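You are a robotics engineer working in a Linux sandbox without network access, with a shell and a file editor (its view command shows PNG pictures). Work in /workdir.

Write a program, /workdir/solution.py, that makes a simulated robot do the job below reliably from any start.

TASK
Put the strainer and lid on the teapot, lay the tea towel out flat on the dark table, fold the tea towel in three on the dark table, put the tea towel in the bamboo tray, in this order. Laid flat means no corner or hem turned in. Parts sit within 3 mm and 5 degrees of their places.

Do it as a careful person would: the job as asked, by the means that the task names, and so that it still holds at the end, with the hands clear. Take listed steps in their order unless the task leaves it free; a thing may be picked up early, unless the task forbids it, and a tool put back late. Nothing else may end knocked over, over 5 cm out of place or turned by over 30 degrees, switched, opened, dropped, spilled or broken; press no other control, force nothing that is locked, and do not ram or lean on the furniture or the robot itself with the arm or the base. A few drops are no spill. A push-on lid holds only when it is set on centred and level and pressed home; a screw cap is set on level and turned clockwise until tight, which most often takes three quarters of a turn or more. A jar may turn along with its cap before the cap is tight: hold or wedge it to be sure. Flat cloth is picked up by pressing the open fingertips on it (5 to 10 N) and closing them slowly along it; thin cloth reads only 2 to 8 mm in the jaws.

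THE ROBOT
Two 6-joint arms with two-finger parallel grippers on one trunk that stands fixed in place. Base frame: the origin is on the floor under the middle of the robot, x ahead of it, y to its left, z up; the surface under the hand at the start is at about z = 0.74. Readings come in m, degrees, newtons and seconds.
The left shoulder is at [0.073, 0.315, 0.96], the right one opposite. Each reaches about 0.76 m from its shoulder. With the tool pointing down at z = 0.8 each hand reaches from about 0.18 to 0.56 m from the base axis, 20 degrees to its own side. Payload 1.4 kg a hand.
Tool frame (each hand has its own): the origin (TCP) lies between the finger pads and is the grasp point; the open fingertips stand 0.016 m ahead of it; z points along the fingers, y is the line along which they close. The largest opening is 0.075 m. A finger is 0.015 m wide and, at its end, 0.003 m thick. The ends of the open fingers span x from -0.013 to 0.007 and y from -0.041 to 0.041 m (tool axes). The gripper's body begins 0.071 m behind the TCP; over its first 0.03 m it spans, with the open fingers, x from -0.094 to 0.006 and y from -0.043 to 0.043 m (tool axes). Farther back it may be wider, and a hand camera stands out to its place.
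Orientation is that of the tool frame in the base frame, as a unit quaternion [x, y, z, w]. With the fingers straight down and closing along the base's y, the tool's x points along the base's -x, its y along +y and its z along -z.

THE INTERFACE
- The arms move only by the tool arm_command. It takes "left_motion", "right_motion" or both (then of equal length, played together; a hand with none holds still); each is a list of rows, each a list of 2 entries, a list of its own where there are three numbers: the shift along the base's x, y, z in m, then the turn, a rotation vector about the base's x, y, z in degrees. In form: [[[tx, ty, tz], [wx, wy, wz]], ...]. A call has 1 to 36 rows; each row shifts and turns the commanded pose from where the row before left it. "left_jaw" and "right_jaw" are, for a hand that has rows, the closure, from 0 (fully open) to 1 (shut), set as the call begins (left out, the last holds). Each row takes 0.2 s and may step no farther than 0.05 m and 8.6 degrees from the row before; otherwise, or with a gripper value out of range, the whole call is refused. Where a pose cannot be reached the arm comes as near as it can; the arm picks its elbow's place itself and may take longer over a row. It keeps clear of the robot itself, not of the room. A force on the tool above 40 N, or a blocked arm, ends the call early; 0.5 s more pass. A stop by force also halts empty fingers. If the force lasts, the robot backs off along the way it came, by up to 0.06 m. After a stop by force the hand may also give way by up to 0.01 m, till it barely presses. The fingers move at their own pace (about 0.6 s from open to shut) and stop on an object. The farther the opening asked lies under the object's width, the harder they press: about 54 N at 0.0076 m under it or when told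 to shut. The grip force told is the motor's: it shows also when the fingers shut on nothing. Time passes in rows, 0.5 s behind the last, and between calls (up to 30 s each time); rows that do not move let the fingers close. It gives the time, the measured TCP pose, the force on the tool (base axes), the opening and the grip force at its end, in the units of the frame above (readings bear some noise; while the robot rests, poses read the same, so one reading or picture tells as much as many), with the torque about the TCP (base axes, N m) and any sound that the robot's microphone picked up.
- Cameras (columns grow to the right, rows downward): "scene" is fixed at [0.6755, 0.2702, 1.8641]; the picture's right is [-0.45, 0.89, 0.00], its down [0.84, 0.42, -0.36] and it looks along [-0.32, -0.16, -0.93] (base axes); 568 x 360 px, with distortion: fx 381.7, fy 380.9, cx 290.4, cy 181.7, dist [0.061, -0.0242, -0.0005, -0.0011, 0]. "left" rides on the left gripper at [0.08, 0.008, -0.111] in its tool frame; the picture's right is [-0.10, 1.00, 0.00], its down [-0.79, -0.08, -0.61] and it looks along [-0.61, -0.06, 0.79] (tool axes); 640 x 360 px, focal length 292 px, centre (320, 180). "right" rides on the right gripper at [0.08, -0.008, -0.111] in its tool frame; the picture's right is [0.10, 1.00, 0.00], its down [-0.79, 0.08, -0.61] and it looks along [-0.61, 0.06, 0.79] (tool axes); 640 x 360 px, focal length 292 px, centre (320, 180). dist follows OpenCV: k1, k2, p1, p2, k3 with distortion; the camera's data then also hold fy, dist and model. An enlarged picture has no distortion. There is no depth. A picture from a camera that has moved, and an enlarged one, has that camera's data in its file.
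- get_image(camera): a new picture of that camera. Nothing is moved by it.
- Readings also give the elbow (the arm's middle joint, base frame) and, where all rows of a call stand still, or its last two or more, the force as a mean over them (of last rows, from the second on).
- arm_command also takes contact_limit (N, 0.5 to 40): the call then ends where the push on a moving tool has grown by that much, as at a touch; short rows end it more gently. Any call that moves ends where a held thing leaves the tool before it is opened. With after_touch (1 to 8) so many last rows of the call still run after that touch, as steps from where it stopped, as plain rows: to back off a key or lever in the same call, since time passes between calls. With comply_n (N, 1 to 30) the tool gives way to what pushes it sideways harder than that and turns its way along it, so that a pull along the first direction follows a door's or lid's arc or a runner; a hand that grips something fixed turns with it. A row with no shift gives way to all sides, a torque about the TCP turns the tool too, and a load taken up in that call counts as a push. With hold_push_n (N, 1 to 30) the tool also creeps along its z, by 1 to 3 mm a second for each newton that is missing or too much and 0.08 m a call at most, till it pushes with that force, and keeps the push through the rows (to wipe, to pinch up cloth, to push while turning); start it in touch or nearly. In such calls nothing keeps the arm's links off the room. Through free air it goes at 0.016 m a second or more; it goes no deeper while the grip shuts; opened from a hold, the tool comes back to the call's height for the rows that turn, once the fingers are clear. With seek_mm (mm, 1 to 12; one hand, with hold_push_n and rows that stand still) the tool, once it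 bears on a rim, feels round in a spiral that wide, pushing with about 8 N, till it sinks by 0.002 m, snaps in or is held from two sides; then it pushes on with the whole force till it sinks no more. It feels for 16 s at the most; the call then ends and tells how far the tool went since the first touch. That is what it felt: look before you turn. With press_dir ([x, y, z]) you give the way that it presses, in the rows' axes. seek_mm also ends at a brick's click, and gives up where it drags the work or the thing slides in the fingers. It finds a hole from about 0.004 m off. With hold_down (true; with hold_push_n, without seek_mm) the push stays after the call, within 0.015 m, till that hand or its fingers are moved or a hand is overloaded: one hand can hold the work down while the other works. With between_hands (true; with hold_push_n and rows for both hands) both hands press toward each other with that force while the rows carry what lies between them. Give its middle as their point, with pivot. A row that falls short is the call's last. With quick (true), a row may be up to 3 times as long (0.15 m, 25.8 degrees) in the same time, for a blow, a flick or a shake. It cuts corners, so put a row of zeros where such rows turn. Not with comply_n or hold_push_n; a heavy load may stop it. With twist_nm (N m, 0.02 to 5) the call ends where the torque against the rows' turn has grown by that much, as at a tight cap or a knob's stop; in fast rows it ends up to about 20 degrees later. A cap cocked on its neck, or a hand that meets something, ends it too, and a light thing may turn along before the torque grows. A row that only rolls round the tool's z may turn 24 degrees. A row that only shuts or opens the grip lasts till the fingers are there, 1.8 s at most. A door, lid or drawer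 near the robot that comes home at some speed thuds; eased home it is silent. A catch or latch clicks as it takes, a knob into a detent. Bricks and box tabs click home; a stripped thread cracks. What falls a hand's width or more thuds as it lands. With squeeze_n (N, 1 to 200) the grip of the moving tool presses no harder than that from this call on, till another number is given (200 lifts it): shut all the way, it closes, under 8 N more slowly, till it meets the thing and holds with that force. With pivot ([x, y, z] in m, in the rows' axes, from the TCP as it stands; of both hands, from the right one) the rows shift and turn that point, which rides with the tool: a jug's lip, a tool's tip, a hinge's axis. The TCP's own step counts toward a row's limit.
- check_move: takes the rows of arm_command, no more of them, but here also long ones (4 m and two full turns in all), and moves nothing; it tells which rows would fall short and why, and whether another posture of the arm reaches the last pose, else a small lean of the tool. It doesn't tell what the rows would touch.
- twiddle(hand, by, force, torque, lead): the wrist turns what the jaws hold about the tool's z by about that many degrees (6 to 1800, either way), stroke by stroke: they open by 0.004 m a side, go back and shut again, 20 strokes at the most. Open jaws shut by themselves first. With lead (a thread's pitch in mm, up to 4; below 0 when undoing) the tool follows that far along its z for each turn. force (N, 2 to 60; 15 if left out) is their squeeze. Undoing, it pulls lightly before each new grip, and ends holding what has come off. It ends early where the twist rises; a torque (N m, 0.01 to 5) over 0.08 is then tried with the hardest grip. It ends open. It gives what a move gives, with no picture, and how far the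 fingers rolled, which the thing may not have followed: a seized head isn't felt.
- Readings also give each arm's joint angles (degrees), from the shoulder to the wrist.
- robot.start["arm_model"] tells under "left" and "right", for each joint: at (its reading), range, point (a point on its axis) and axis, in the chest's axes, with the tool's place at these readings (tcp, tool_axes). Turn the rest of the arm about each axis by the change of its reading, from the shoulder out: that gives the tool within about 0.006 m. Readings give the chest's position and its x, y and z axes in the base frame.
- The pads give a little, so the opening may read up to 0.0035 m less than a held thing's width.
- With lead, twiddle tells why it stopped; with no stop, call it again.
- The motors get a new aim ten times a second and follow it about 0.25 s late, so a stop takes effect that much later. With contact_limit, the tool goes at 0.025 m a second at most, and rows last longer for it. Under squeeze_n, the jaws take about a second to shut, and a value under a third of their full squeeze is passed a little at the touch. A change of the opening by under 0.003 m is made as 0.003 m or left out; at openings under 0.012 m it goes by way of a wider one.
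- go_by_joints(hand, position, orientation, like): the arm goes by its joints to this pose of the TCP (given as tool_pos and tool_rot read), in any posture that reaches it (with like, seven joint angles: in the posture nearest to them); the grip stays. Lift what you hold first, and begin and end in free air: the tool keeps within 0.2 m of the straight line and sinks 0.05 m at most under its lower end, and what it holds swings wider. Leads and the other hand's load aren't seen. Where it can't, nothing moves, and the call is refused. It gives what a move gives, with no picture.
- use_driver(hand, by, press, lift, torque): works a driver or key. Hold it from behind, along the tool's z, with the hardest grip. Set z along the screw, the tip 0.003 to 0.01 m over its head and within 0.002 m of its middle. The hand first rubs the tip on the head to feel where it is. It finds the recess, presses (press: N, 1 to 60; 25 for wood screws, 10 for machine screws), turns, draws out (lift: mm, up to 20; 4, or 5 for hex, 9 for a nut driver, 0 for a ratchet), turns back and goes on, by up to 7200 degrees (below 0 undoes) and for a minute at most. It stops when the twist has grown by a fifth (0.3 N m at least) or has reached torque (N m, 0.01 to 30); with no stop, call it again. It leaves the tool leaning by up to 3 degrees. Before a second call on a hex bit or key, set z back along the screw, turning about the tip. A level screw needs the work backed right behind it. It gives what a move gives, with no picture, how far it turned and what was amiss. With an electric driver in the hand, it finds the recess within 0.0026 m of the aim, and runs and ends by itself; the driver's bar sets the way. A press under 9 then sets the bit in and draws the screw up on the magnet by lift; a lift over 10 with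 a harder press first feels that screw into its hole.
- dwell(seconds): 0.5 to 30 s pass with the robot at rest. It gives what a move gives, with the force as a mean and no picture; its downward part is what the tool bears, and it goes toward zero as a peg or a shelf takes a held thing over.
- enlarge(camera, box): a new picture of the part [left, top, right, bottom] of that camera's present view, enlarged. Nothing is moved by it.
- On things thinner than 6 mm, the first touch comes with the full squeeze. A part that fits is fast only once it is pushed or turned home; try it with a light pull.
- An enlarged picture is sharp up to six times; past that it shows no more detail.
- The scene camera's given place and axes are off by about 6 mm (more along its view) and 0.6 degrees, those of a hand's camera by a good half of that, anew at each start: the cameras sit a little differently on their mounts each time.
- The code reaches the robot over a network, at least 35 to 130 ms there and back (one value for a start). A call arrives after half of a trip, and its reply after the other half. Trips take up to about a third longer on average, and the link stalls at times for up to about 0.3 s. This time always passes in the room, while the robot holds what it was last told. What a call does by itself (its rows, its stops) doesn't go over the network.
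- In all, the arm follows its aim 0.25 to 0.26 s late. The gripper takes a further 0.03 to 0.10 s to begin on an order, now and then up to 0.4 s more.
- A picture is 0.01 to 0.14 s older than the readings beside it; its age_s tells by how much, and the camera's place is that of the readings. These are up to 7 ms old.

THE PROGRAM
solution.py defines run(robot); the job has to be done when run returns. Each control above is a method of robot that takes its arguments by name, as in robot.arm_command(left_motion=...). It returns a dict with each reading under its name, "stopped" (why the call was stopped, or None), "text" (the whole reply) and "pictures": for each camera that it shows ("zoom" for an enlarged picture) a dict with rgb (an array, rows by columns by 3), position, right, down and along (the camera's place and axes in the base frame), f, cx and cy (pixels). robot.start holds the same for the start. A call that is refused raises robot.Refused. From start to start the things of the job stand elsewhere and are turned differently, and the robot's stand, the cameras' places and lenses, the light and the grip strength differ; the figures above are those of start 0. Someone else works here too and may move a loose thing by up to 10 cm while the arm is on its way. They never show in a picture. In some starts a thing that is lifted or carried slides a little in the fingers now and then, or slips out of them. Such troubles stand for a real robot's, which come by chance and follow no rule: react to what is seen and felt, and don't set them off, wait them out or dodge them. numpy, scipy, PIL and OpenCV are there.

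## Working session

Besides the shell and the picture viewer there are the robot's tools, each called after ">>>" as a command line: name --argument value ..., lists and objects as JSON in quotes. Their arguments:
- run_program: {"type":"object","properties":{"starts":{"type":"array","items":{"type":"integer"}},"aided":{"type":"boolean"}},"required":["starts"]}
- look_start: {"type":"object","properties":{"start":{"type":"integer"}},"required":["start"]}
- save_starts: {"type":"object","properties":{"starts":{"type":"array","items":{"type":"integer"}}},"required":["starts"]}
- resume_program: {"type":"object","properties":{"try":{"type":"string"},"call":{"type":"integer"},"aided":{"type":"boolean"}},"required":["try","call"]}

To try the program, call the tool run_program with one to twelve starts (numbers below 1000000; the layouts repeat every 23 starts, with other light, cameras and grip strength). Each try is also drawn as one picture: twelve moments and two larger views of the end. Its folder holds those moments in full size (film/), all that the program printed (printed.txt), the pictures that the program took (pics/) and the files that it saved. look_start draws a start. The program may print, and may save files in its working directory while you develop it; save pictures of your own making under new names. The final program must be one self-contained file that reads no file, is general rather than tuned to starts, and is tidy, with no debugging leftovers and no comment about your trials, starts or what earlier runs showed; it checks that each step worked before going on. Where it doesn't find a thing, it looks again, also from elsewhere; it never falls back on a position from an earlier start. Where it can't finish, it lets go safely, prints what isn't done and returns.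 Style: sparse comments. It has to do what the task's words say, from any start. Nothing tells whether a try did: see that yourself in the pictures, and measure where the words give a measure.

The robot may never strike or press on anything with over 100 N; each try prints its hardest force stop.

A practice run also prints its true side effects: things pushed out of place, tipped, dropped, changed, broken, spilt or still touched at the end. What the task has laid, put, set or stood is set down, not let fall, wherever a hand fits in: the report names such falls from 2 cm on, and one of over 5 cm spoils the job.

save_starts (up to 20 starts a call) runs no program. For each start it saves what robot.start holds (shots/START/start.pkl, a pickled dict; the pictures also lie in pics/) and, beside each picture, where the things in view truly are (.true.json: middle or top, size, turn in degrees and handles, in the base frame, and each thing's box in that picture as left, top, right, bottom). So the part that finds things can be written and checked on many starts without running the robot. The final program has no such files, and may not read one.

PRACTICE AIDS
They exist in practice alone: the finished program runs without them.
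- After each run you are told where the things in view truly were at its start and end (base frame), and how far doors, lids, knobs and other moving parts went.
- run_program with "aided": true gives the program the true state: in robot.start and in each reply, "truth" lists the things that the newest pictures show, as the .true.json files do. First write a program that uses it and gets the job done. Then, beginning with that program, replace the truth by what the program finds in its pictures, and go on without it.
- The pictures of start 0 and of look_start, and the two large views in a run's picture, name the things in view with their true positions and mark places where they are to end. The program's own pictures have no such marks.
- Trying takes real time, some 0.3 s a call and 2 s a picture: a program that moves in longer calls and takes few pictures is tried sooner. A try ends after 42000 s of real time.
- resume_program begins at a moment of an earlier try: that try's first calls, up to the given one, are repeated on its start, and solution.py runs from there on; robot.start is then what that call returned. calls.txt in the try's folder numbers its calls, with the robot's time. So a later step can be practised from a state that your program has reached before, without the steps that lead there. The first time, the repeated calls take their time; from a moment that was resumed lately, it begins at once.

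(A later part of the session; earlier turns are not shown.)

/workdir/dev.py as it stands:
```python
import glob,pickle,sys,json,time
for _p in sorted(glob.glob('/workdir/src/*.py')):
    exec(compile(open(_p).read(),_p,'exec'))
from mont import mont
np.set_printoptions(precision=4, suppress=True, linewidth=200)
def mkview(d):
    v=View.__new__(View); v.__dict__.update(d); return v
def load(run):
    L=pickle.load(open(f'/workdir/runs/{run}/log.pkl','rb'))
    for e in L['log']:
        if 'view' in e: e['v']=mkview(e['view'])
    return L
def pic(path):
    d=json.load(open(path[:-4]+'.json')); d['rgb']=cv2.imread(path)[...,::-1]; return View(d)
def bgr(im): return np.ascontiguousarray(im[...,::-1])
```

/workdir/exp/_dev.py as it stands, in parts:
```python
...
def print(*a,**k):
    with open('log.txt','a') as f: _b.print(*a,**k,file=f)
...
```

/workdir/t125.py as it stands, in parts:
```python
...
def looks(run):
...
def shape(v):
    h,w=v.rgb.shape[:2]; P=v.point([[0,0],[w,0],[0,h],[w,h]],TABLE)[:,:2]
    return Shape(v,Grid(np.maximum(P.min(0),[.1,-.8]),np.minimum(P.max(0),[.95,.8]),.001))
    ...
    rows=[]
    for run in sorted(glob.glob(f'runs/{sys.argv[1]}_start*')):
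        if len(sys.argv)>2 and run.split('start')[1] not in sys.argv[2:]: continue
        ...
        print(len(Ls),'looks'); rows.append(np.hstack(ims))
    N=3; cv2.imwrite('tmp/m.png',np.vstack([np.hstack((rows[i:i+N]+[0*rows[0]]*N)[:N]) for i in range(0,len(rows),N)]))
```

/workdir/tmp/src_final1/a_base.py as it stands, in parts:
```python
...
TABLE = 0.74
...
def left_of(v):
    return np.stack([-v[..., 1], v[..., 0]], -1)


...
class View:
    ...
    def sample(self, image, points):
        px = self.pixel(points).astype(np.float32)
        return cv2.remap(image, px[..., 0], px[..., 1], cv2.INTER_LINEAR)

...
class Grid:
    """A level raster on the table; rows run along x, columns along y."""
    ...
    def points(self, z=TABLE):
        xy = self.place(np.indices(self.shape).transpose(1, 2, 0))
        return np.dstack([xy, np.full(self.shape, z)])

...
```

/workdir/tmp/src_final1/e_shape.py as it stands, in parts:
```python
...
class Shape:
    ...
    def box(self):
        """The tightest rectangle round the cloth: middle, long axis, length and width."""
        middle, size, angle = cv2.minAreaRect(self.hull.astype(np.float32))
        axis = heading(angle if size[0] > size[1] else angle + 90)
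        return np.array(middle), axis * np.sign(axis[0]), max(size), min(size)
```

```bash
cd /workdir; sed -n 1,300p src/f_towel.py
```

```text
class Towel:
    """Spreads, folds and stows the towel."""

    STEPS = "lay the tea towel out flat", "fold the tea towel in three", "put the tea towel in the tray"
    HOVER = TABLE + 0.12
    RUN = 0.44
    THIRD = 0.133
    OPEN = 0.112
    # Ways to pinch: how far in, the angle between the fingers' line and the way in, and the closure to begin with.
    FLAT = (0.015, 90, 0.5), (0.017, 65, 0.5), (0.014, 45, 0.5), (0.017, 90, 0.3)
    BUNCHED = (0.015, 90, 0.5), (0.027, 90, 0.4), (0.012, 0, 0.5), (0.02, 60, 0.3)
    # The worth of a hem of cloth folded from corner to corner: by whether it is a short one, and by its layer.
    HEMS = {(True, 1): 1.6, (True, -1): 0.2, (False, 1): 0.35, (False, -1): 0.03}

    def __init__(self, rig, room, planner):
        self.rig, self.room, self.planner = rig, room, planner
        self.grips, self.corners, self.missed, self.done = {}, {}, [], []
        self.stage = self.scoops = self.flaws = 0
        self.hung, self.luck = np.zeros(2), np.random.default_rng(1)

    def find(self):
        """The towel as it lies, with the hands out of the way; it looks again with them elsewhere."""
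        for way in range(3):
            self.planner.park(way=way)
            if shape := self.look():
                return shape
        raise Failure("the tea towel is not to be seen")

    def look(self):
        whole = self.rig.look("scene")
        if not self.grips:
            self.room.survey(whole)
        grid = Grid([0.05, -0.9], [0.95, 0.9], 0.004)
        blue = whole.sample(Colours(whole.rgb, 0.6).blue.astype(np.float32), grid.points()) > 0.5
        parts = blobs(morph(morph(blue, cv2.MORPH_CLOSE, 5), cv2.MORPH_OPEN, 2), 200)
        if not parts:
            return None
        cells = grid.place(np.argwhere(morph(parts[0], cv2.MORPH_DILATE, 10)))
        view = self.rig.close_up("scene", on_cloth(cells))
        shape = Shape(view, Grid(cells.min(0), cells.max(0), 0.001))
        if shape.area < 0.005:
            return None
        cut = shape.outline[~view.shows(on_cloth(shape.outline), 3)]
        if len(cut) < 5 or self.grips:
            return shape
        shared = on_cloth(shape.about(cut[len(cut) // 2], 0.07)[::7])
        return Shape(widened(view, self.peek(cut), shared), Grid(cells.min(0) - 0.07, cells.max(0) + 0.07, 0.001))

    def peek(self, places):
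        """A hand's picture of what lies round places at the edge of the scene camera's view."""
        hand = min(HANDS, key=lambda h: self.reach(h, places.mean(0)))
        out = places.mean(0) - self.rig.arms[hand].base
        radius, lean = np.interp(norm(out), [0.2, 0.47, 0.7], [0.22, 0.27, 0.48]), np.interp(norm(out), [0.3, 0.47], [0, 18])
        self.planner.travel({hand: self.rig.polar(hand, SIDE[hand] * bearing(out), radius, 0.98, lean)}, jaws={hand: 0})
        self.rig.sight(hand)
        return self.rig.close_up(hand, on_cloth(np.concatenate([places + 0.1 * heading(a) for a in range(0, 360, 45)])))

    def ways(self, pick, hand):
        """Ways for a hand to pinch its corner: a place, the line along which the fingers close, and their closure."""
        c = pick[hand]
        side = np.sign(left_of(c.inward) @ (pick[OTHER[hand]].tip - c.tip)) if len(pick) == 2 else 1
        return [(c.tip + inset * c.inward, heading(bearing(c.inward) + side * angle), closure)
                for inset, angle, closure in (self.FLAT if c.flat else self.BUNCHED)]

    def press(self, spots, rots):
        """Sets open fingertips on the cloth and leans on them; returns the hands that got there."""
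        rig = self.rig

        def pose(h, z):
            floor = TABLE + 0.006 * (self.room.off_tray(spots[h][0]) < 0)
            return at(spots[h][0], floor + z) - TIP * rots[h][:, 2], rots[h]

        def pressed(h):
            pos, rot = pose(h, -0.006)
            return pos - rig.arms[h].give(pos, rot, 6 * UP), rot

        rig.move({h: [pose(h, 0.022)] for h in spots}, step=0.04, jaws={h: spot[2] for h, spot in spots.items()})
        rig.settle(spots)
        hands = [h for h in spots if norm(rig.tip(h)[:2] - spots[h][0]) < 0.015]
        if hands and rig.move({h: [pose(h, 0), pressed(h)] for h in hands}, step=0.008) and len(hands) == 2:
            for h in hands:
                rig.move({h: [pressed(h)]}, step=0.008)
        return hands

    def pinch(self, pick):
        """Pinches the cloth up at each hand's corner, trying its ways in turn; lets go if one hand has no luck."""
        rig, spots, down = self.rig, {}, False
        self.corners, rounds = pick, list(zip(*(self.ways(pick, h) for h in pick)))
        for tries in rounds:
            hands = [h for h in pick if h not in self.grips]
            spots.update({h: way for h, way in zip(pick, tries) if h in hands})
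            rots, cost = self.planner.grips(spots)
            if cost > 12:
                continue
            if down:
                rig.move({h: [(rig.pos(h) + 0.015 * UP, rig.rot(h))] for h in hands}, step=0.04)
            elif self.planner.travel({h: (at(spots[h][0], self.HOVER), rots[h]) for h in hands}, jaws={h: spots[h][2] for h in hands}):
                for h in hands:
                    rig.sight(h)
            else:
                break
            down = True
            if hands := self.press({h: spots[h] for h in hands}, rots):
                rig.jaws(dict.fromkeys(hands, 1), rows=2)
            least = 0.0008 if tries is rounds[-1] else 0.00135
            self.grips.update({h: rots[h] for h in hands if rig.width(h) >= least and rig.squeeze(h) > 4.5})
            if len(self.grips) == len(pick):
                self.missed = []
                return True
        self.missed += [c.tip for h, c in pick.items() if h not in self.grips]
        if down:
            self.grips = rots
            self.release()
        return False

    def holds(self):
        return not self.rig.slipped & set(self.grips)

    def release(self):
        hands, self.grips = list(self.grips), {}
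        self.rig.jaws(dict.fromkeys(hands, 0.3))
        self.rig.settle(hands)
        self.rig.shift({h: 0.02 * UP - 0.035 * self.rig.rot(h)[:, 2] for h in hands}, step=0.025)

    def carry(self, tips, ends, **options):
        """Takes the held cloth along a path, going on after a stop unless it has slipped."""
        for _ in range(3):
            stopped = self.planner.follow(tips, ends, **options)
            if not self.holds():
                raise Mishap
            gaps = np.max([norm(np.array(points) - self.rig.tip(h)) for h, points in tips.items()], 0)
            if not stopped or gaps[-1] < 0.02:
                return
            tips = {h: points[min(gaps.argmin() + 1, len(points) - 1):] for h, points in tips.items()}
        if gaps[-1] > 0.05:
            raise Mishap

    def put_down(self):
        """Lays down whatever is still held: where it was taken if it is hardly lifted, trailed out if it hangs from one hand."""
        rig = self.rig
        lost = [h for h in self.grips if h in rig.slipped]
        if lost:
            rig.jaws(dict.fromkeys(lost, 0.3))
        self.grips = {h: rot for h, rot in self.grips.items() if h not in lost}
        low = all(rig.tip(h)[2] < TABLE + 0.14 for h in self.grips)
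        if lost and not low:
            self.planner.park(lost)
            with contextlib.suppress(Mishap):
                self.trail_out(*self.grips)
        if self.grips and low:
            self.planner.follow({h: [at(rig.tip(h), TABLE + 0.025)] for h in self.grips}, self.grips, step=0.03)
        elif self.grips and self.holds():
            spots = self.plot(list(self.grips), 0.2 * (len(self.grips) - 1), 0.2, 0.2, 0.1, range(-90, 91, 30))[0]
            self.planner.follow({h: [at(p, max(rig.tip(h)[2], TABLE + 0.1)), at(p, TABLE + 0.02)] for h, p in spots.items()}, self.grips)
        if self.grips:
            self.release()

    def stretch(self):
        """Draws the hands apart until the cloth is taut, eases off, and returns its span."""
        rig = self.rig
        rig.settle()
        while self.holds():
            line = rig.tip("left") - rig.tip("right")
            lag = (rig.aim["left"][0] - rig.aim["right"][0] - rig.reading("left")[0] + rig.reading("right")[0]) @ unit(line)
            if lag > 0.026:
                by = unit(line) * (lag - 0.004) / 2
                rig.shift({"left": -by, "right": by})
                rig.settle()
            elif norm(line) < 0.42:
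                if not rig.shift({h: SIDE[h] * 0.018 * unit(line) for h in HANDS}):
                    continue
            else:
                rig.slipped |= {h for h in HANDS if rig.width(h) < 0.0005}
            if self.holds():
                return norm(rig.tip("left") - rig.tip("right"))
        raise Mishap

    def reach(self, hand, spot, most=0.52):
        radius = norm(spot - self.rig.arms[hand].base)
        return (over(radius, most, 0.06) + over(radius, most - 0.2, 0.5) + over(-radius, -0.25, 0.06)
                + over(-spot[..., 0], -0.275, 0.025))

    def access(self, hand, spot, most=0.52):
        """The cost of pinching or letting go at a place; far out the hand leans, and needs room behind it."""
        room, out = self.room, spot - self.rig.arms[hand].base
        behind = spot - unit(out) * np.interp(norm(out), [0.42, 0.56], [0, 0.12])[..., None]
        crowding = over(-room.off_things(spot), -0.07, 0.04) + np.minimum(over(-room.off_things(behind), -0.05, 0.022), 1.5)
        return (self.reach(hand, spot, most) + crowding
                + over(-abs(room.off_tray(spot)), -0.03, 0.025) + over(-room.on_table(spot), -0.02, 0.012))

    def strain(self, pick):
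        """The cost of the hands' turns for a pick, in the easier of two ways."""
        return min(self.planner.grips({h: self.ways(pick, h)[k] for h in pick})[1] + k for k in (0, 2))

    def plot(self, hands, span, run, width, border, angles, extra=None, judge=None, taper=0.0, most=0.52):
        """The best place to lay hanging cloth: the hands' last places, and the way in which it trails."""
        room = self.room
        x, y, angle = np.meshgrid(room.near + np.arange(0.025, 0.56, 0.015), np.arange(-0.6, 0.61, 0.015), list(angles))
        middle, trail = np.c_[x.ravel(), y.ravel()], heading(angle.ravel())
        across = left_of(trail) * np.sign(trail[:, :1])
        spots = {h: middle + SIDE[h] * span / 2 * across for h in hands}
        cost = sum(self.access(h, p, most) + self.reach(h, p + trail * run, 0.7) for h, p in spots.items())
        for spot, radius, _ in room.solids():
            a, b = dot(spot - middle, trail), dot(spot - middle, across)
            gap = np.hypot(np.maximum(abs(a - run / 2) - run / 2, 0), np.maximum(abs(b) - width / 2, 0)) - radius
            cost = cost + over(-gap, -0.04, 0.025)
        keep = np.argsort(cost)[:8000]
        spots, trail = {h: p[keep] for h, p in spots.items()}, trail[keep]
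        cover = [(a * run, b * (width - 2 * a * taper)) for a in np.linspace(0, 1, 9) for b in np.linspace(-0.5, 0.5, 5)]
        cloth = middle[keep, None] + np.array(cover) @ np.stack([trail, across[keep]], 1)
        cost = cost[keep] + over(-room.on_table(cloth).min(1), -border, 0.015) + (extra(spots, trail, room.off_tray(cloth)) if extra else 0)
        least = np.inf
        for k in np.argsort(cost)[np.arange(24) ** 2 // 2]:
            place = {h: p[k] for h, p in spots.items()}, trail[k]
            if cost[k] < least and (total := cost[k] + (judge(*place) if judge else 0)) < least:
                least, best = total, place
        return best

    def flat_plot(self, span):
        """The place for laying the towel flat, away from the robot, by a short hem."""
        def extra(spots, trail, tray):
            wall = over(spots["left"][:, 0], self.room.far - 0.065, 0.02) + over(spots["right"][:, 0], self.room.far - 0.05, 0.012)
            return ((1 + trail[:, 0]) / 0.04 + over(-tray.min(1), -0.035, 0.02) + wall
                    + sum(self.reach(h, p + self.RUN * trail) + 0.5 * self.access(h, p + 0.39 * trail) for h, p in spots.items()))

        def judge(spots, trail):
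            return self.headroom(spots, trail)[0] + self.fit(spots, trail, self.RUN, 0.425)

        return self.plot(HANDS, span, 0.4, 0.3, 0.025, range(156, 205, 4), extra, judge, most=0.7)

    def fit(self, spots, trail, along, height):
        """The cost of holding a short hem at a point over the trail."""
        tips = {h: at(p + along * trail, TABLE + height) for h, p in spots.items()}
        return sum(self.planner.choices(h, tips[h], tool(bearing(-trail) + SIDE[h] * 45, 20), tips[OTHER[h]])[2].min() for h in HANDS)

    def headroom(self, spots, trail):
        """The cost of letting go of a short hem at the far places, and the lowest height at which the hands fit in."""
        return min((self.fit(spots, trail, 0, z) + 70 * (z - 0.04), z) for z in (0.04, 0.055, 0.07))

    def interim_plot(self, span, run, start, border, angles, hems, taper=0.0):
        """A place where short hems, given by their ends along and to the left of the trail, are easy to take next."""
        def picks(spots, trail, hem):
            middle = (spots["left"] + spots["right"]) / 2
            a, b = (middle + p * trail + q * left_of(trail) for p, q in hem)
            along = unit(b - a)
            square = left_of(along) * np.sign(dot(left_of(along), middle + trail * run / 2 - a))[..., None]
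            return [{h: Corner(a, unit(square + along), 1, True), OTHER[h]: Corner(b, unit(square - along), 1, True)} for h in HANDS]

        def burden(pick):
            return sum(self.access(h, c.tip) + over(-self.planner.off_arm(h, c.tip, pick[OTHER[h]].tip), -0.23, 0.03)
                       for h, c in pick.items())

        def extra(spots, trail, tray):
            costs = [np.min([burden(pick) for pick in picks(spots, trail, hem)], 0) for hem in hems]
            far = sum(over(norm(p + start * trail - self.rig.arms[h].base), 0.72, 0.02) for h, p in spots.items())
            return np.min(costs, 0) + 0.5 * np.minimum(np.max(costs, 0), 6) + (tray < 0).mean(1) + far

        def judge(spots, trail):
            return self.strain(min((pick for hem in hems for pick in picks(spots, trail, hem)), key=burden))

        return self.plot(HANDS, span, run, span + 0.03, border, angles, extra, judge, taper)

    def turned(self, inward):
        """The hands' turns that keep each pinch as it was made when the way into the cloth changes."""
        return {h: turn([0, 0, bearing(inward[h]) - bearing(self.corners[h].inward)]) @ rot for h, rot in self.grips.items()}

    def pitched(self, way, lean):
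        """The same for cloth that leads one way from all hands, with the fingers leaning that way."""
        return {h: turn(at(-lean * left_of(way), 0)) @ rot for h, rot in self.turned(dict.fromkeys(self.grips, way)).items()}

    def sweep(self, spots, trail, way, ends, **options):
        """Carries the cloth through points given by distance along the trail and height."""
        self.carry({h: [at(p + trail * a, TABLE + z) for a, z in way] for h, p in spots.items()}, ends, **options)

    def lay(self, spots, trail, length, drag, ends, floor=0.0):
        """Lowers hanging cloth while drawing it along, and lets go."""
        floor = max(floor, 0.016 * any(self.room.off_tray(p) < 0.025 for p in spots.values()))
        self.sweep(spots, trail, [(length + drag, length + 0.03 + floor)], ends)
        self.rig.call("dwell", seconds=0.8)
        way = np.array([(length + drag - 0.08, length - 0.03), (drag + 0.07, 0.07), (0.03, 0.04), (0, 0.008)])
        self.sweep(spots, trail, way + [0, floor], ends, step=0.04)
        self.release()

    def hang(self, middle, trail, apart, ends):
        """Lifts the towel clear of the table between the hands, and returns its span."""
        across = left_of(trail) * np.sign(trail[0])
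        self.carry({h: [at(self.rig.tip(h), TABLE + 0.1)] + [at(middle + SIDE[h] * apart / 2 * across, TABLE + z) for z in (0.36, 0.44)]
                    for h in HANDS}, ends, ease=3)
        return self.stretch()

    def lay_flat(self, span, ends):
        """Lays the towel, hanging near the robot by a short hem, out as far as it goes."""
        spots, trail = self.flat_plot(span)
        self.sweep(spots, trail, [(self.RUN, 0.425)], ends, ease=3)
        way = np.array([(0.91, 0.385), (0.63, 0.29), (0.31, 0.185), (0.11, 0.095), (0, self.headroom(spots, trail)[1])]) * [self.RUN, 1]
        self.sweep(spots, trail, way, ends, step=0.04, ease=3)
        self.release()
```

```bash
cd /workdir; sed -n 300,551p src/f_towel.py
```

```text
    def lay_end(self, span):
        """Lays the hem that hangs free where both hands can take it from behind, and the rest in pleats."""
        spots, trail = self.interim_plot(span, 0.21, 0.31, 0.025, range(-40, 41, 8), [((0.21, 0.145), (0.21, -0.145))])
        ends = self.turned({h: trail - SIDE[h] * left_of(trail) for h in HANDS})
        self.sweep(spots, trail, [(0.31, 0.43)], ends, ease=5)
        way = [(0.24, 0.37), (0.09, 0.3), (0, 0.26), (0.01, 0.19), (0.11, 0.11), (0.06, 0.06), (0, 0.02)]
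        self.sweep(spots, trail, way, ends, step=0.04, ease=2)
        self.release()

    def lay_peaks(self, span, top):
        """Lays the towel folded from corner to corner; top is the side of the upper layer's short hem, or 0 if that isn't known."""
        hems = [((0, s * span / 2), (0.22, s * (span / 2 - 0.15))) for s in (1, -1) if s != -top]
        angles = [*range(-40, 41, 10)] + [*range(140, 221, 10)] * abs(top)
        spots, trail = self.interim_plot(span, 0.26, 0.34, 0.015, angles, hems, 0.15)
        self.lay(spots, trail, 0.23, 0.11, self.turned({h: spots[OTHER[h]] - spots[h] for h in HANDS}))

    def trail_out(self, hand):
        """Hangs the towel by one corner and trails it out on the table."""
        def extra(spots, trail, tray):
            tail = spots[hand] + trail * 0.48
            return self.access(OTHER[hand], tail) + self.reach(hand, tail, 0.61) + 0.5 * (tray < 0).mean(1)

        spots, trail = self.plot([hand], 0, 0.55, 0.2, 0.05, -SIDE[hand] * np.arange(45, 136, 15), extra)
        ends, tip, self.hung = self.turned({hand: trail}), self.rig.tip(hand), spots[hand]
        start = spots[hand] + trail * 0.55
        self.carry({hand: [at(tip, max(tip[2], TABLE + 0.15)), at((tip[:2] + start) / 2, TABLE + 0.45)]}, ends)
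        self.lay(spots, trail, 0.47, 0.08, ends)

    def spread(self, behind, top):
        """Hangs the towel between the two held corners, feels which they are, and lays it down."""
        apart = min(norm(self.corners["left"].tip - self.corners["right"].tip) - 0.05, 0.38)
        spots, trail = self.flat_plot(min(apart, 0.27))
        ends = self.turned({h: (trail if behind else -trail) + SIDE[h] * left_of(trail) for h in HANDS})
        ends = {h: turn(at(40 * behind * left_of(trail), 0)) @ rot for h, rot in ends.items()}
        along = self.RUN if behind and all(c.flat for c in self.corners.values()) else 0.33
        span = self.hang((spots["left"] + spots["right"]) / 2 + along * trail, trail, apart, ends)
        if span < 0.33 and behind:
            self.lay_flat(span, ends)
        elif span < 0.33:
            self.lay_end(span)
        elif span < 0.415:
            hems = [((0, s * span / 2), (0.27, s * span / 2)) for s in (1, -1)]
            spots, trail = self.interim_plot(span, 0.37, 0.37, 0.06, range(-50, 51, 10), hems)
            self.lay(spots, trail, 0.29, 0.08, self.turned({h: trail - SIDE[h] * left_of(trail) for h in HANDS}), 0.025)
        else:
            self.lay_peaks(span, top)

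    def worth(self, shape, a, b):
        """How much hanging the towel between a left and a right corner should open it."""
        apart, trust = norm(a.tip - b.tip), a.trust * b.trust
        if a.layer or b.layer:
            return 0 if a.layer and b.layer else trust * self.HEMS[apart < 0.33, a.layer + b.layer]
        behind = shape.behind(a, b)
        astride = np.interp(min((behind > 0.02).sum(), (behind < -0.02).sum()) * shape.grid.cell ** 2, [0.0003, 0.0015], [0, 1])
        crumpled = np.interp(shape.area, [0.048, 0.058], [1, 0])
        if apart > 0.44 or any(c.layer for c in shape.corners):
            return trust * (0.3 + 0.4 * max(crumpled, astride * (shape.area < 0.09))) * (1, 1.7, 1.3)[shape.top_side(a, b)]
        if apart > 0.33:
            _, _, length, width = shape.box()
            twisted = astride * (shape.area < min(0.064, 0.8 * length * width))
            return max(trust, 0.35 * crumpled * (apart > 0.93 * length)) * (0.1 + 0.65 * max(crumpled, twisted))
        if not (0.245 < apart < 0.32 and (shape.area > 0.108 or shape.hemmed(a, b))):
            short = np.interp(apart, [0.19, 0.245, 0.25], [0.4 * crumpled, crumpled, 1])
            return 0.8 * trust * short * (1 - 0.7 * astride * (1 - crumpled)) * (0.5 if shape.area > 0.095 else 1)
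        if a.flat and b.flat:
            return 3.0 if behind.mean() > 0 else 1.6
        return 0.5 if shape.area > 0.095 else 1.5 * min(trust / 0.7, 1) * (1 if shape.twist(*((b, a) if a.flat else (a, b))) < 42 else 0.2)

    def options(self, shape):
        """Corners for one hand or for both, with their worth; a flaw that outlasts a second lay calls for a fresh start."""
        afresh = shape.area > self.OPEN and self.flaws % 2
        corners = [c for c in shape.corners if c.trust > 0.6 or shape.area < 0.085]
        if shape.area > 0.07 and not any(c.layer for c in corners):
            corners += [c for c in shape.box_corners() if all(norm(c.tip - d.tip) > 0.03 for d in corners)]
        extent = norm(shape.hull - shape.middle).max()
        for h in HANDS:
            edge = shape.outline[self.access(h, shape.outline).argmin()]
            for c in corners + [Corner(edge, unit(shape.about(edge, 0.04).mean(0) - edge), 0, False)]:
                worth = (0.14 + 0.2 * abs(c.layer)) * c.trust + 0.18 * (norm(c.tip - shape.middle) / extent) ** 2
                yield worth * np.interp(shape.area, [0.035, 0.06], [1, 0.2]) * (0.4 if norm(c.tip - self.hung) < 0.06 else 1), {h: c}
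        for a, b in itertools.permutations(corners, 2):
            if shape.area > 0.027 and norm(a.tip - b.tip) > 0.18 and a.tip[1] > b.tip[1] - 0.08 and not afresh:
                yield self.worth(shape, a, b), {"left": a, "right": b}

    @staticmethod
    def kind(shape, pick):
        """One corner, or two that span a short hem (taken from before or behind), a long hem or a diagonal."""
        size = int(np.digitize(norm(np.ptp([c.tip for c in pick.values()], axis=0)), [0.1, 0.33, 0.44]))
        return size, size == 1 and bool(shape.behind(*pick.values()).mean() > 0)

    def choose(self, shape):
        """The most promising corners; a kind of step that was just repeated counts for less."""
        def merit(worth, pick):
            repeats = len(list(itertools.takewhile(self.kind(shape, pick).__eq__, self.done[::-1])))
            burden = sum(0.2 * self.access(h, c.tip + 0.015 * c.inward) + 0.7 * sum(norm(c.tip - p) < 0.04 for p in self.missed)
                         for h, c in pick.items())
            return np.log(worth + 1e-4) - 0.5 * repeats - burden + self.luck.normal(0, 0.07)

        most, best = -np.inf, None
        for value, pick in sorted(((merit(*option), option[1]) for option in self.options(shape)), key=lambda o: -o[0]):
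            if value > most and (value := value - (self.strain(pick) / 8) ** 2) > most:
                most, best = value, pick
        return best

    def open_up(self, shape):
        pick = self.choose(shape)
        if not self.pinch(pick):
            return
        self.done.append(self.kind(shape, pick))
        self.flaws += shape.area > self.OPEN
        if len(pick) == 1:
            self.trail_out(*pick)
        else:
            self.spread(self.done[-1][1], shape.top_side(*pick.values()))

    def fold(self, shape):
        """Lifts the near hem and lays the towel back and forth in three layers, a finger's room from the tray."""
        room, axis, corners = self.room, shape.box()[1], shape.near_corners()
        if not self.pinch(corners):
            return False
        half = norm(corners["left"].tip - corners["right"].tip) / 2 - 0.014
        middle = (corners["left"].tip + corners["right"].tip) / 2 + 0.011 * axis
        middle = middle + axis * (max(room.near, 0.25) + 0.02 - middle[0])
        spare = room.off_things(middle + 0.146 * left_of(axis) + np.linspace(0, 0.2, 9)[:, None] * axis).min() - 0.03
        middle = middle + left_of(axis) * np.clip(min((0.045 - room.off_tray(shape.outline).min()) / 0.6, spare), 0, 0.05)
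        self.sweep({h: middle + SIDE[h] * half * left_of(axis) for h in HANDS}, axis, [(0.01, 0.06), (0, 0.245)], self.grips, step=0.035)
        shape = self.look()
        if shape is None:
            raise Mishap
        far, across = shape.far_hem(axis)
        if abs(across @ axis) > 0.3 or norm(far - middle - 0.235 * axis) > 0.09:
            raise Mishap
        hem = {h: far + SIDE[h] * half * across for h in HANDS}
        way = [(self.THIRD - 0.01, 0.255), (-0.02, 0.115), (0.02, 0.1), (self.THIRD - 0.04, 0.045), (self.THIRD - 0.011, 0.018)]
        self.sweep(hem, left_of(across), way, self.grips, step=0.03)
        self.release()
        return True

    def lies_ready(self, shape):
        """Whether flat cloth lies free on the table, with its near hem within reach of both hands."""
        room = self.room
        free = min(room.on_table(shape.hull).min() + 0.008, room.off_tray(shape.outline).min(), room.off_things(shape.outline).min())
        return free > 0 and shape.box()[1][0] > 0.9 and len(self.missed) < 3 and self.strain(shape.near_corners()) < 8

    def folded(self, shape, order=0.27):
        """Whether the cloth is a rectangle of a third of its size, with the weave on top in order."""
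        _, axis, length, width = shape.box()
        square = shape.area > (0.82 if self.scoops else 0.87) * length * width
        return 0.265 < length < 0.325 and 0.122 < width < 0.168 and square and shape.threads(axis).real > order

    def stowed(self, shape):
        return self.folded(shape, 0.33) and self.room.off_tray(shape.hull).max() < -0.004

    def nudge(self, spot, way, distance):
        """Presses on the folded towel and slides it along."""
        spots = {"right": (spot, left_of(way), 0.3)}
        rots = self.planner.grips(spots)[0]
        if self.planner.travel({"right": (at(spot, self.HOVER), rots["right"])}, jaws={"right": 0.3}):
            self.grips = rots
            if self.press(spots, rots):
                self.rig.shift({"right": at((distance + 0.006) * way, 0)}, step=0.008)
            self.release()

    def scoop(self, end, axis, gap):
        """Slides a finger of the right hand under an end of the folded towel, and pinches; whether it holds all layers."""
        rig, hand = self.rig, "right"
        level, end = tool(bearing(axis) - 90), end + left_of(axis) * (0.005, 0, -0.01)[self.scoops % 3]
        back, tilt = np.interp(gap, [0.015, 0.03], [0.007, 0.014]), np.interp(gap, [0.02, 0.052], [20, 45])
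        depth = 0.022

        def pose(along, z, tilt, force=0):
            rot = turn(at(-tilt * left_of(axis), 0)) @ level
            pos = at(end + along * axis, TABLE + z) + rot @ [0, 0.0255 * np.sign(rot[2, 1]), -TIP]
            return pos - rig.arms[hand].give(pos, rot, force * UP), rot

        pos, rot = pose(-back, 0.09, tilt)
        self.planner.travel({hand: (pos + TIP * rot[:, 2], rot)}, jaws={hand: 0.4})
        if norm((rig.pos(hand) - pos)[:2]) > 0.03:
            return False
        rig.sight(hand)
        rig.move({hand: [pose(-back, 0.026, tilt)]}, step=0.04)
        rig.settle([hand])
        rig.move({hand: [pose(-back, 0, tilt), pose(-back, -0.006, tilt, 1)]}, step=0.008)
        held_back = rig.reading(hand)[0][2] - rig.aim[hand][0][2]
        low = -0.006 - np.clip(0.007 - held_back, 0, 0.006)
        under = [pose(-back, low, tilt, 1), pose(0, low, max(tilt, 35), 1), pose(depth, low, 45, 1)]
        rig.move({hand: under}, step=0.005, swing=4, hold_push_n=1, press_dir=[0, 0, -1])
        # Nearly upright, the finger stays on the table as the jaws shut, so the lowest layer can't get away.
        rig.move({hand: [pose(depth, low, 9, 3)]}, step=0.008, swing=5)
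        depth += np.clip((pose(depth, low, 9)[0] - rig.pos(hand))[:2] @ axis + 0.002, 0, 0.01)
        rig.move({hand: [pose(depth, low, 9, 3), pose(depth, low, 9, 6)]}, step=0.006)
        rig.jaws({hand: 1}, rows=2)
        self.grips, self.corners = {hand: level}, {hand: Corner(end, axis, 1, False)}
        if 3.8 - 0.15 * self.scoops < 1000 * rig.width(hand) < 8 + 0.5 * self.scoops:
            return True
        rig.move({hand: [pose(depth, 0.002, 9)]})
        self.slide_out(axis, depth, 0.6)
        return False

    def slide_out(self, axis, distance, closure):
        """Opens the right hand and draws its finger out from under the cloth."""
        self.grips = {}
        self.rig.jaws({"right": closure})
        self.rig.settle(["right"])
        self.rig.shift({"right": at(-distance * axis, 0.004)}, step=0.01)
        self.rig.shift({"right": 0.05 * UP})

    def stow(self, shape):
        """Hangs the folded towel by one end and lays it along the tray."""
        room, (middle, axis, length, _) = self.room, shape.box()
        axis, self.scoops = axis * np.sign(axis[1]), self.scoops + 1
        end = middle - axis * length / 2
        gap = min(room.off_tray(end), room.off_things(end) - 0.07)
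        spare = [d for d in np.arange(0.01, 0.055 - gap, 0.005) if room.off_things(shape.outline + d * axis).min() > 0.008]
        if gap < 0.025 and spare:
            return self.nudge(middle + 0.06 * axis, axis, spare[-1])
        if gap < 0.014 or not self.scoop(end, axis, gap):
            return
        centre, trail, _ = room.tray
        top, spots = end + 0.09 * axis + [0.03, 0], {"right": centre - 0.105 * trail - 0.007 * left_of(trail)}
        # Near full stretch the hand turns outward, and the free end hangs off to that side.
        trail = heading(bearing(trail) + np.interp(centre[0], [0.45, 0.52], [1, 5]))
        self.sweep({"right": end}, axis, [(0.03, 0.08), (0.07, 0.2)], self.pitched(axis, 15), step=0.035)
        self.rig.settle(["right"])
        self.carry({"right": [at(top, TABLE + 0.33)]}, self.pitched(unit(top - self.rig.arms["right"].base), 45), step=0.035)
        self.sweep(spots, trail, [(0.32, 0.305)], self.pitched(trail, 45))
        self.rig.call("dwell", seconds=0.8)
        way = [(0.32, 0.26), (0.24, 0.205), (0.12, 0.11), (0.04, 0.035), (0, 0.008)]
        self.sweep(spots, trail, way, self.pitched(trail, 0), step=0.03)
        self.slide_out(trail, 0.02, 0.7)

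    def finish(self, seconds):
        """Does whichever step the towel's state calls for, until it lies folded in the tray."""
        end = self.rig.state["t"] + seconds
        while self.rig.state["t"] < end:
            shape = self.find()
            try:
                if self.stage == 2 and self.stowed(shape):
                    self.stage = 3
                    return
                if self.stage == 2 and self.folded(shape) and self.scoops < 8 and self.room.off_tray(shape.middle) > 0:
                    self.stow(shape)
                elif shape.flat() and self.lies_ready(shape):
                    self.stage, self.scoops, self.flaws = 1, 0, 0
                    self.stage += self.fold(shape)
                else:
                    self.stage = 0
                    self.open_up(shape)
            except Mishap:
                self.put_down()
        raise Failure("the tea towel has taken too long")
```

```bash
cd /workdir; cat src/e_shape.py; ls runs/087_start444 runs/087_start444/film
```

```text
Corner = collections.namedtuple("Corner", "tip inward trust flat layer", defaults=[0])


class Shape:
    """The towel as seen from above: its outline, and the corners that stick out."""

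    WIDTH, PERIOD, STRIPE = 0.291, 0.0424, 0.0175

    def __init__(self, view, grid):
        self.grid = grid
        points = grid.points(TABLE + 0.003)
        colours = Colours(view.rgb, 0.6)
        blue = view.sample(morph(colours.blue, cv2.MORPH_OPEN, 1).astype(np.float32), points) > 0.5
        near = cv2.distanceTransform((~blue).astype(np.uint8), cv2.DIST_L2, 5) * grid.cell < 0.017
        pale = view.sample(white_or_blue(colours).astype(np.float32), points) > 0.5
        parts = blobs(morph(morph(near & pale, cv2.MORPH_OPEN, 1), cv2.MORPH_CLOSE, 2))
        self.mask = ndimage.binary_fill_holes(parts[0]) if parts else np.zeros(grid.shape, bool)
        self.area = self.mask.sum() * grid.cell ** 2
        if not parts:
            return
        warm = view.sample(colours.warm, points)
        white, dark = np.percentile(warm[self.mask], [88, 6])
        self.dye = np.clip((white - warm) / (white - dark), 0, 1).astype(np.float32)
        contour = cv2.findContours(self.mask.astype(np.uint8), cv2.RETR_EXTERNAL, cv2.CHAIN_APPROX_NONE)[0][0]
        self.outline = grid.place(contour[:, 0, ::-1])
        self.hull = self.outline[cv2.convexHull(self.outline.astype(np.float32), returnPoints=False)[:, 0]]
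        self.cells = grid.place(np.argwhere(self.mask))
        self.middle = self.cells.mean(0)

    def about(self, point, radius):
        return self.cells[norm(self.cells - point) < radius]

    def weave(self, t):
        return np.clip(0.5 + (self.STRIPE / 2 - abs(t % self.PERIOD - self.PERIOD / 2)) / 0.004, 0, 1) / 2

    def likeness(self, tip, inward):
        """How well a free corner of the woven pattern fits near a tip (0 to 1), with its place and bisector."""
        ab = Grid([-0.0051, -0.0051], [0.035, 0.035], 0.0026).points()[..., :2].reshape(-1, 2) + 0.0012
        inside = ab.min(1) > 0
        dye = self.weave(ab).sum(1)
        weight = np.exp(-norm(ab) / 0.02)
        cover = blur(self.mask, 0.7)

        def misfit(v):
            hems = heading(v[..., 2:4]) * v[..., 4:6, None]
            p = v[..., None, :2] / 1000 + ab @ hems
            seen = self.grid.read(cover, p)
            wrong = np.where(inside, seen * (2 * (self.grid.read(self.dye, p) - dye)) ** 2 + (1 - seen) ** 2, seen ** 2)
            warp = ((v[..., 3] - v[..., 2] - 90) / 130) ** 2 + 0.5 * ((v[..., 4:6] - 1) ** 2).sum(-1)
            return np.minimum(wrong, 1) @ weight / weight.sum() + warp

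        best = np.r_[tip * 1000, bearing(inward) - 45, bearing(inward) + 45, 1, 1]
        spread = np.array([3, 3, 18, 18, 0.08, 0.08])
        draw = np.random.default_rng(0)
        for _ in range(9):
            trials = best + draw.normal(size=(150, 6)) * spread
            elite = trials[np.argsort(misfit(trials))[:12]]
            best, spread = elite.mean(0), 0.5 * elite.std(0) + 0.45 * spread
        return 1 - float(misfit(best)), best[:2] / 1000, heading(best[2:4].mean())

    def share(self, radius):
        """For each point of the outline, the part of a disc about it that is cloth."""
        kernel = disc(int(radius / self.grid.cell)).astype(np.float32)
        return self.grid.read(cv2.filter2D(self.mask.astype(np.float32), -1, kernel / kernel.sum()), self.outline)

    def corners(self):
        """Points that stick out, each with the way into the cloth and the chance that it is a true corner."""
        wide, close = self.share(0.016), self.share(0.006)
        found = []
        for k in np.argsort(wide):
            tip = self.outline[k]
            around = norm(self.outline - tip) < 0.008
            if wide[k] > 0.43 or wide[k] > wide[around].min() or any(norm(tip - c.tip) < 0.016 for c in found):
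                continue
            inward = unit(self.about(tip, 0.03).mean(0) - tip)
            like, place, bisector = self.likeness(tip, inward)
            like -= 0.6 * max(0, close[around].min() - 0.36)
            white = 1 - np.clip(2 * self.grid.read(self.dye, self.about(tip, 0.008)).mean(), 0, 1)
            narrow = np.clip((0.3 - len(self.about(tip, 0.04)) * self.grid.cell ** 2 / (np.pi * 0.04 ** 2)) / 0.15, 0, 1)
            trust = max(np.clip((like - 0.78) / 0.18, 0, 1), 0.1 + (0.2 + 0.45 * white) * narrow)
            found.append(Corner(place, bisector, trust, True) if like > 0.9 else Corner(tip, inward, trust, False))
        return found and self.layered(found)

    def hemmed(self, a, b):
        """Whether one straight hem runs between two corners, of which at least one lies flat."""
        gaps = norm(np.linspace(a.tip, b.tip, 20)[:, None] - self.outline[::2]).min(1)
        along = unit(b.tip - a.tip)
        square = all(abs(abs(c.inward @ along) - 0.7) < 0.2 for c in (a, b) if c.flat)
        return (a.flat or b.flat) and square and gaps.max() < 0.015

    def behind(self, left, right):
        """How far each cell lies on the robot's side of the line between two hands' corners."""
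        return (self.cells - left.tip) @ left_of(unit(left.tip - right.tip))

    def threads(self, along, within=True):
        """The weave on top as a complex number: four times its angle from a line, and how orderly it is."""
        inside = within & morph(self.mask, cv2.MORPH_ERODE, 4)
        slope = np.tensordot([1, 1j], np.gradient(blur(self.dye, 1.5)), 1)[inside] / complex(*along)
        return (slope ** 4 / (abs(slope) ** 2 + 1e-9)).sum() / ((abs(slope) ** 2).sum() + 1e-9)

    def twist(self, a, b):
        """How far the weave on top, well inside a short hem, is turned from that hem; 180 is the most."""
        along = unit(b.tip - a.tip)
        probe = a.tip + 0.2 * along + 0.17 * left_of(along) * np.sign(left_of(along) @ (self.middle - a.tip))
        return abs(np.angle(self.threads(along, norm(self.grid.points()[..., :2] - probe) < 0.04), deg=True))

    def layered(self, corners):
        """The corners as they are judged together; on cloth folded from corner to corner, the other two get their layer."""
        ends = max(itertools.product(corners, repeat=2), key=lambda pair: norm(pair[0].tip - pair[1].tip))
        span, across = norm(ends[0].tip - ends[1].tip), left_of(unit(ends[0].tip - ends[1].tip))
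        across = across * np.sign(across @ (self.middle - ends[0].tip))
        overhang = ((self.cells - ends[0].tip) @ across < -0.04).sum() * self.grid.cell ** 2
        if span < 0.4 or not 0.048 < self.area < 0.095 or overhang > 0.004:
            return [c._replace(trust=max(c.trust, 0.8)) if any(norm(c.tip - d.tip) > 0.44 for d in corners) else c for c in corners]
        found, peaks = [], {}
        for c in corners:
            near, far = sorted(ends, key=lambda end: norm(c.tip - end.tip))
            gap, height = norm(c.tip - near.tip), (c.tip - near.tip) @ across
            if gap < 0.05:
                found.append(c._replace(trust=max(c.trust, 0.3 if gap else np.interp(span, [0.4, 0.46], [0.5, 0.95]))))
            elif c.flat or height > 0.13 and norm(c.tip - far.tip) > 0.34:
                peak = c._replace(trust=max(c.trust, np.interp(height, [0.13, 0.21], [0.2, 0.8])))
                peaks.setdefault(near is ends[0], []).append((peak, self.twist(near, peak)))
        peaks = [max(side, key=lambda peak: peak[0].trust) for side in peaks.values()]
        limit = np.mean([twist for _, twist in peaks]) if len(peaks) == 2 and min(c.trust for c, _ in peaks) > 0.5 else 42
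        return found + [c._replace(layer=1 if twist < limit else -1) for c, twist in peaks]

    def top_side(self, left, right):
        """Seen from a fold between two corners: 1 if the upper layer's short hem is, or will be, on the left, -1 on the right, else 0."""
        behind = self.behind(left, right)
        if min(behind.max(), -behind.min()) > 0.13:
            far = self.cells[behind.argmin()]
            return int(np.sign(norm(far - right.tip) - norm(far - left.tip)))
        side = left_of(self.middle - (left.tip + right.tip) / 2)
        return int(np.sign(sum(c.trust * c.layer * np.sign(side @ (c.tip - self.middle)) for c in self.corners)))

    def extreme(self, direction):
        return self.hull[np.argmax(self.hull @ direction)]

    def ends(self, axis):
        """The left and the right corner at the end to which the axis points."""
        return {h: self.extreme(axis + SIDE[h] * left_of(axis) * np.sign(axis[0])) for h in HANDS}

    def far_hem(self, axis):
        """The middle of the hem to which the axis points and the way along it; the left arm may hide its left end."""
        left, right = self.ends(axis).values()
        if abs(norm(left - right) - self.WIDTH) < 0.015:
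            return (left + right) / 2, unit(left - right)
        ring = self.outline[abs(norm(self.outline - right) - 0.7 * norm(left - right)) < 0.003]
        across = unit(max(ring, key=axis.dot) - right)
        return right + self.WIDTH / 2 * across, across

    def near_corners(self):
        axis = self.box()[1]
        return {h: Corner(tip, unit(axis - SIDE[h] * left_of(axis)), 1, True) for h, tip in self.ends(-axis).items()}

    def frame(self):
        """The corners of the tightest rectangle, each with the way inward."""
        middle, axis, length, width = self.box()
        sides = [(a * axis, b * left_of(axis)) for a in (1, -1) for b in (1, -1)]
        return [(middle + (a * length + b * width) / 2, -unit(a + b)) for a, b in sides]

    def box_corners(self):
        return [Corner(self.outline[norm(self.outline - p).argmin()], inward, 0.6, False) for p, inward in self.frame()]

    def flat(self):
        """Whether the cloth has its full size and its pale border all round, with no dark square at a turned-in edge."""
        _, _, length, width = self.box()
        full = max(0.114, 0.965 * cv2.contourArea(self.hull.astype(np.float32)))
        if self.area < full or not (0.4 < length < 0.445 and 0.28 < width < 0.325):
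            return False
        dark = (self.dye > 0.8) & self.mask & ~morph(self.mask, cv2.MORPH_ERODE, 5)
        if cv2.boxFilter(dark.astype(np.float32), -1, (25, 25), normalize=False).max() > 5:
            return False
        return all(norm(self.outline - p).min() < 0.022 or any(c.flat and norm(c.tip - p) < 0.035 for c in self.corners)
                   for p, _ in self.frame())

    def box(self):
        """The tightest rectangle round the cloth: middle, long axis, length and width."""
        middle, size, angle = cv2.minAreaRect(self.hull.astype(np.float32))
        axis = heading(angle if size[0] > size[1] else angle + 90)
        return np.array(middle), axis * np.sign(axis[0]), max(size), min(size)
runs/087_start444:
calls.txt
film
film.png
pics
printed.txt
solution.py

runs/087_start444/film:
00_0s.png
01_25s.png
02_50s.png
03_66s.png
04_84s.png
05_111s.png
06_139s.png
07_165s.png
08_200s.png
09_230s.png
10_277s.png
11_294s.png
```

```bash
cd /workdir; python3 t125.py 087
```

```text
437 1326 0.414x0.298 sq0.97 th0.36 | 437 1341 0.302x0.150 sq0.96 th0.41 | 437 1420 0.302x0.149 sq0.96 th0.41 | 77 looks
438 1467 0.410x0.297 sq0.96 th0.35 | 438 1482 0.303x0.139 sq0.93 th0.42 | 438 1516 0.314x0.147 sq0.88 th0.44 | 79 looks
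439 258 0.419x0.302 sq0.96 th0.33 | 439 278 0.301x0.152 sq0.89 th0.40 | 439 298 0.307x0.151 sq0.91 th0.43 | 13 looks
440 264 0.415x0.298 sq0.97 th0.37 | 440 279 0.302x0.144 sq0.91 th0.38 | 440 299 0.306x0.144 sq0.91 th0.46 | 15 looks
441 309 0.418x0.301 sq0.97 th0.35 | 441 324 0.304x0.150 sq0.91 th0.31 | 441 344 0.300x0.149 sq0.92 th0.41 | 16 looks
442 92 0.392x0.158 sq0.59 th-0.16 | 442 92 0.392x0.158 sq0.59 th-0.16 | 442 395 0.306x0.156 sq0.91 th0.42 | 19 looks
443 274 0.419x0.300 sq0.97 th0.41 | 443 294 0.307x0.153 sq0.91 th0.45 | 443 314 0.302x0.149 sq0.96 th0.44 | 15 looks
444 189 0.423x0.298 sq0.96 th0.39 | 444 205 0.306x0.143 sq0.94 th0.38 | 444 226 0.311x0.166 sq0.85 th0.46 | 9 looks
445 329 0.418x0.299 sq0.95 th0.34 | 445 344 0.304x0.155 sq0.96 th0.42 | 445 364 0.304x0.148 sq0.90 th0.43 | 16 looks
446 239 0.418x0.300 sq0.96 th0.37 | 446 259 0.302x0.143 sq0.94 th0.43 | 446 279 0.305x0.146 sq0.90 th0.46 | 11 looks
447 251 0.418x0.300 sq0.98 th0.38 | 447 266 0.304x0.142 sq0.96 th0.40 | 447 286 0.306x0.146 sq0.94 th0.42 | 13 looks
448 181 0.417x0.297 sq0.98 th0.38 | 448 197 0.311x0.147 sq0.90 th0.44 | 448 233 0.299x0.138 sq0.95 th0.42 | 11 looks
```

View /workdir/runs/087_start444/film.png

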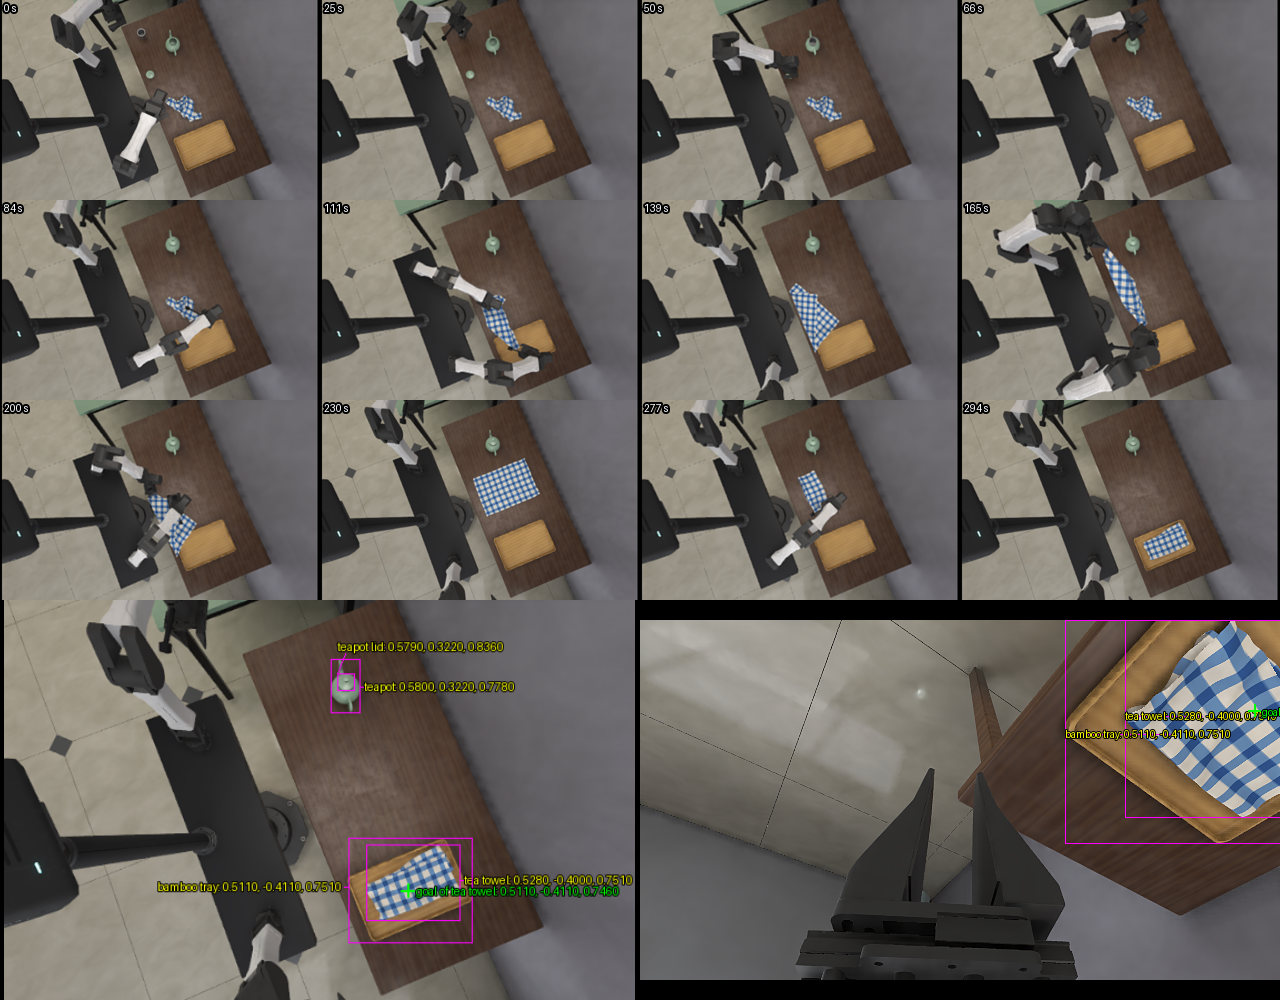

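```bash
cd /workdir; cat > t129.py <<'E'
# last look of each run: big picture of the stowed towel + width profile
from t125 import *
rows=[]
for run in sorted(glob.glob(f'runs/{sys.argv[1]}_start*')):
    if len(sys.argv)>2 and run.split('start')[1] not in sys.argv[2:]: continue
    Ls=looks(run)
    for n,v in Ls[::-1]:
        s=shape(v)
        if s.area>.025: break
    m,ax,l,w=s.box(); a=(s.cells-m)@ax; b=(s.cells-m)@left_of(ax)
    prof=[np.ptp(b[abs(a-x)<.002]) for x in np.linspace(-.12,.12,9)]
    print(run[-3:],f'{l:.3f}x{w:.3f} sq{s.area/l/w:.2f} A{s.area:.4f}',np.round(np.array(prof)*1000).astype(int))
    g=Grid([-.175,-.1],[.175,.1],.0008).points()[...,:2]; P=m+g[...,:1]*ax+g[...,1:]*left_of(ax)
    im=bgr(v.sample(v.rgb,np.dstack([P,np.full(P.shape[:2],TABLE+.008)]))).copy(); cv2.putText(im,run[-3:],(2,16),0,0.6,(0,255,255),2); rows.append(im)
N=6 if rows[0].shape[0]>rows[0].shape[1] else 3
cv2.imwrite('tmp/m.png',np.vstack([np.hstack((rows[i:i+N]+[0*rows[0]]*N)[:N]) for i in range(0,len(rows),N)]))
E
python3 t129.py 087
```

```text
437 0.302x0.149 sq0.96 A0.0431 [142 145 145 147 147 147 146 146 142]
438 0.314x0.147 sq0.88 A0.0404 [142 139 133 131 137 141 144 144 143]
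439 0.307x0.151 sq0.91 A0.0423 [142 143 142 141 140 139 141 146 151]
440 0.306x0.144 sq0.91 A0.0402 [135 140 140 137 134 131 127 132 135]
441 0.300x0.149 sq0.92 A0.0412 [144 147 146 143 140 136 134 133 132]
442 0.306x0.156 sq0.91 A0.0434 [138 137 140 143 147 152 152 155 154]
443 0.302x0.149 sq0.96 A0.0431 [144 147 148 146 146 142 140 142 144]
444 0.311x0.166 sq0.85 A0.0439 [133 134 137 138 148 156 158 160 162]
445 0.304x0.148 sq0.90 A0.0406 [139 139 141 145 143 141 138 137 138]
446 0.305x0.146 sq0.90 A0.0402 [132 134 134 134 133 133 138 142 146]
447 0.306x0.146 sq0.94 A0.0420 [134 136 138 139 142 142 142 145 144]
448 0.299x0.138 sq0.95 A0.0392 [129 130 134 137 137 135 134 130 131]
```

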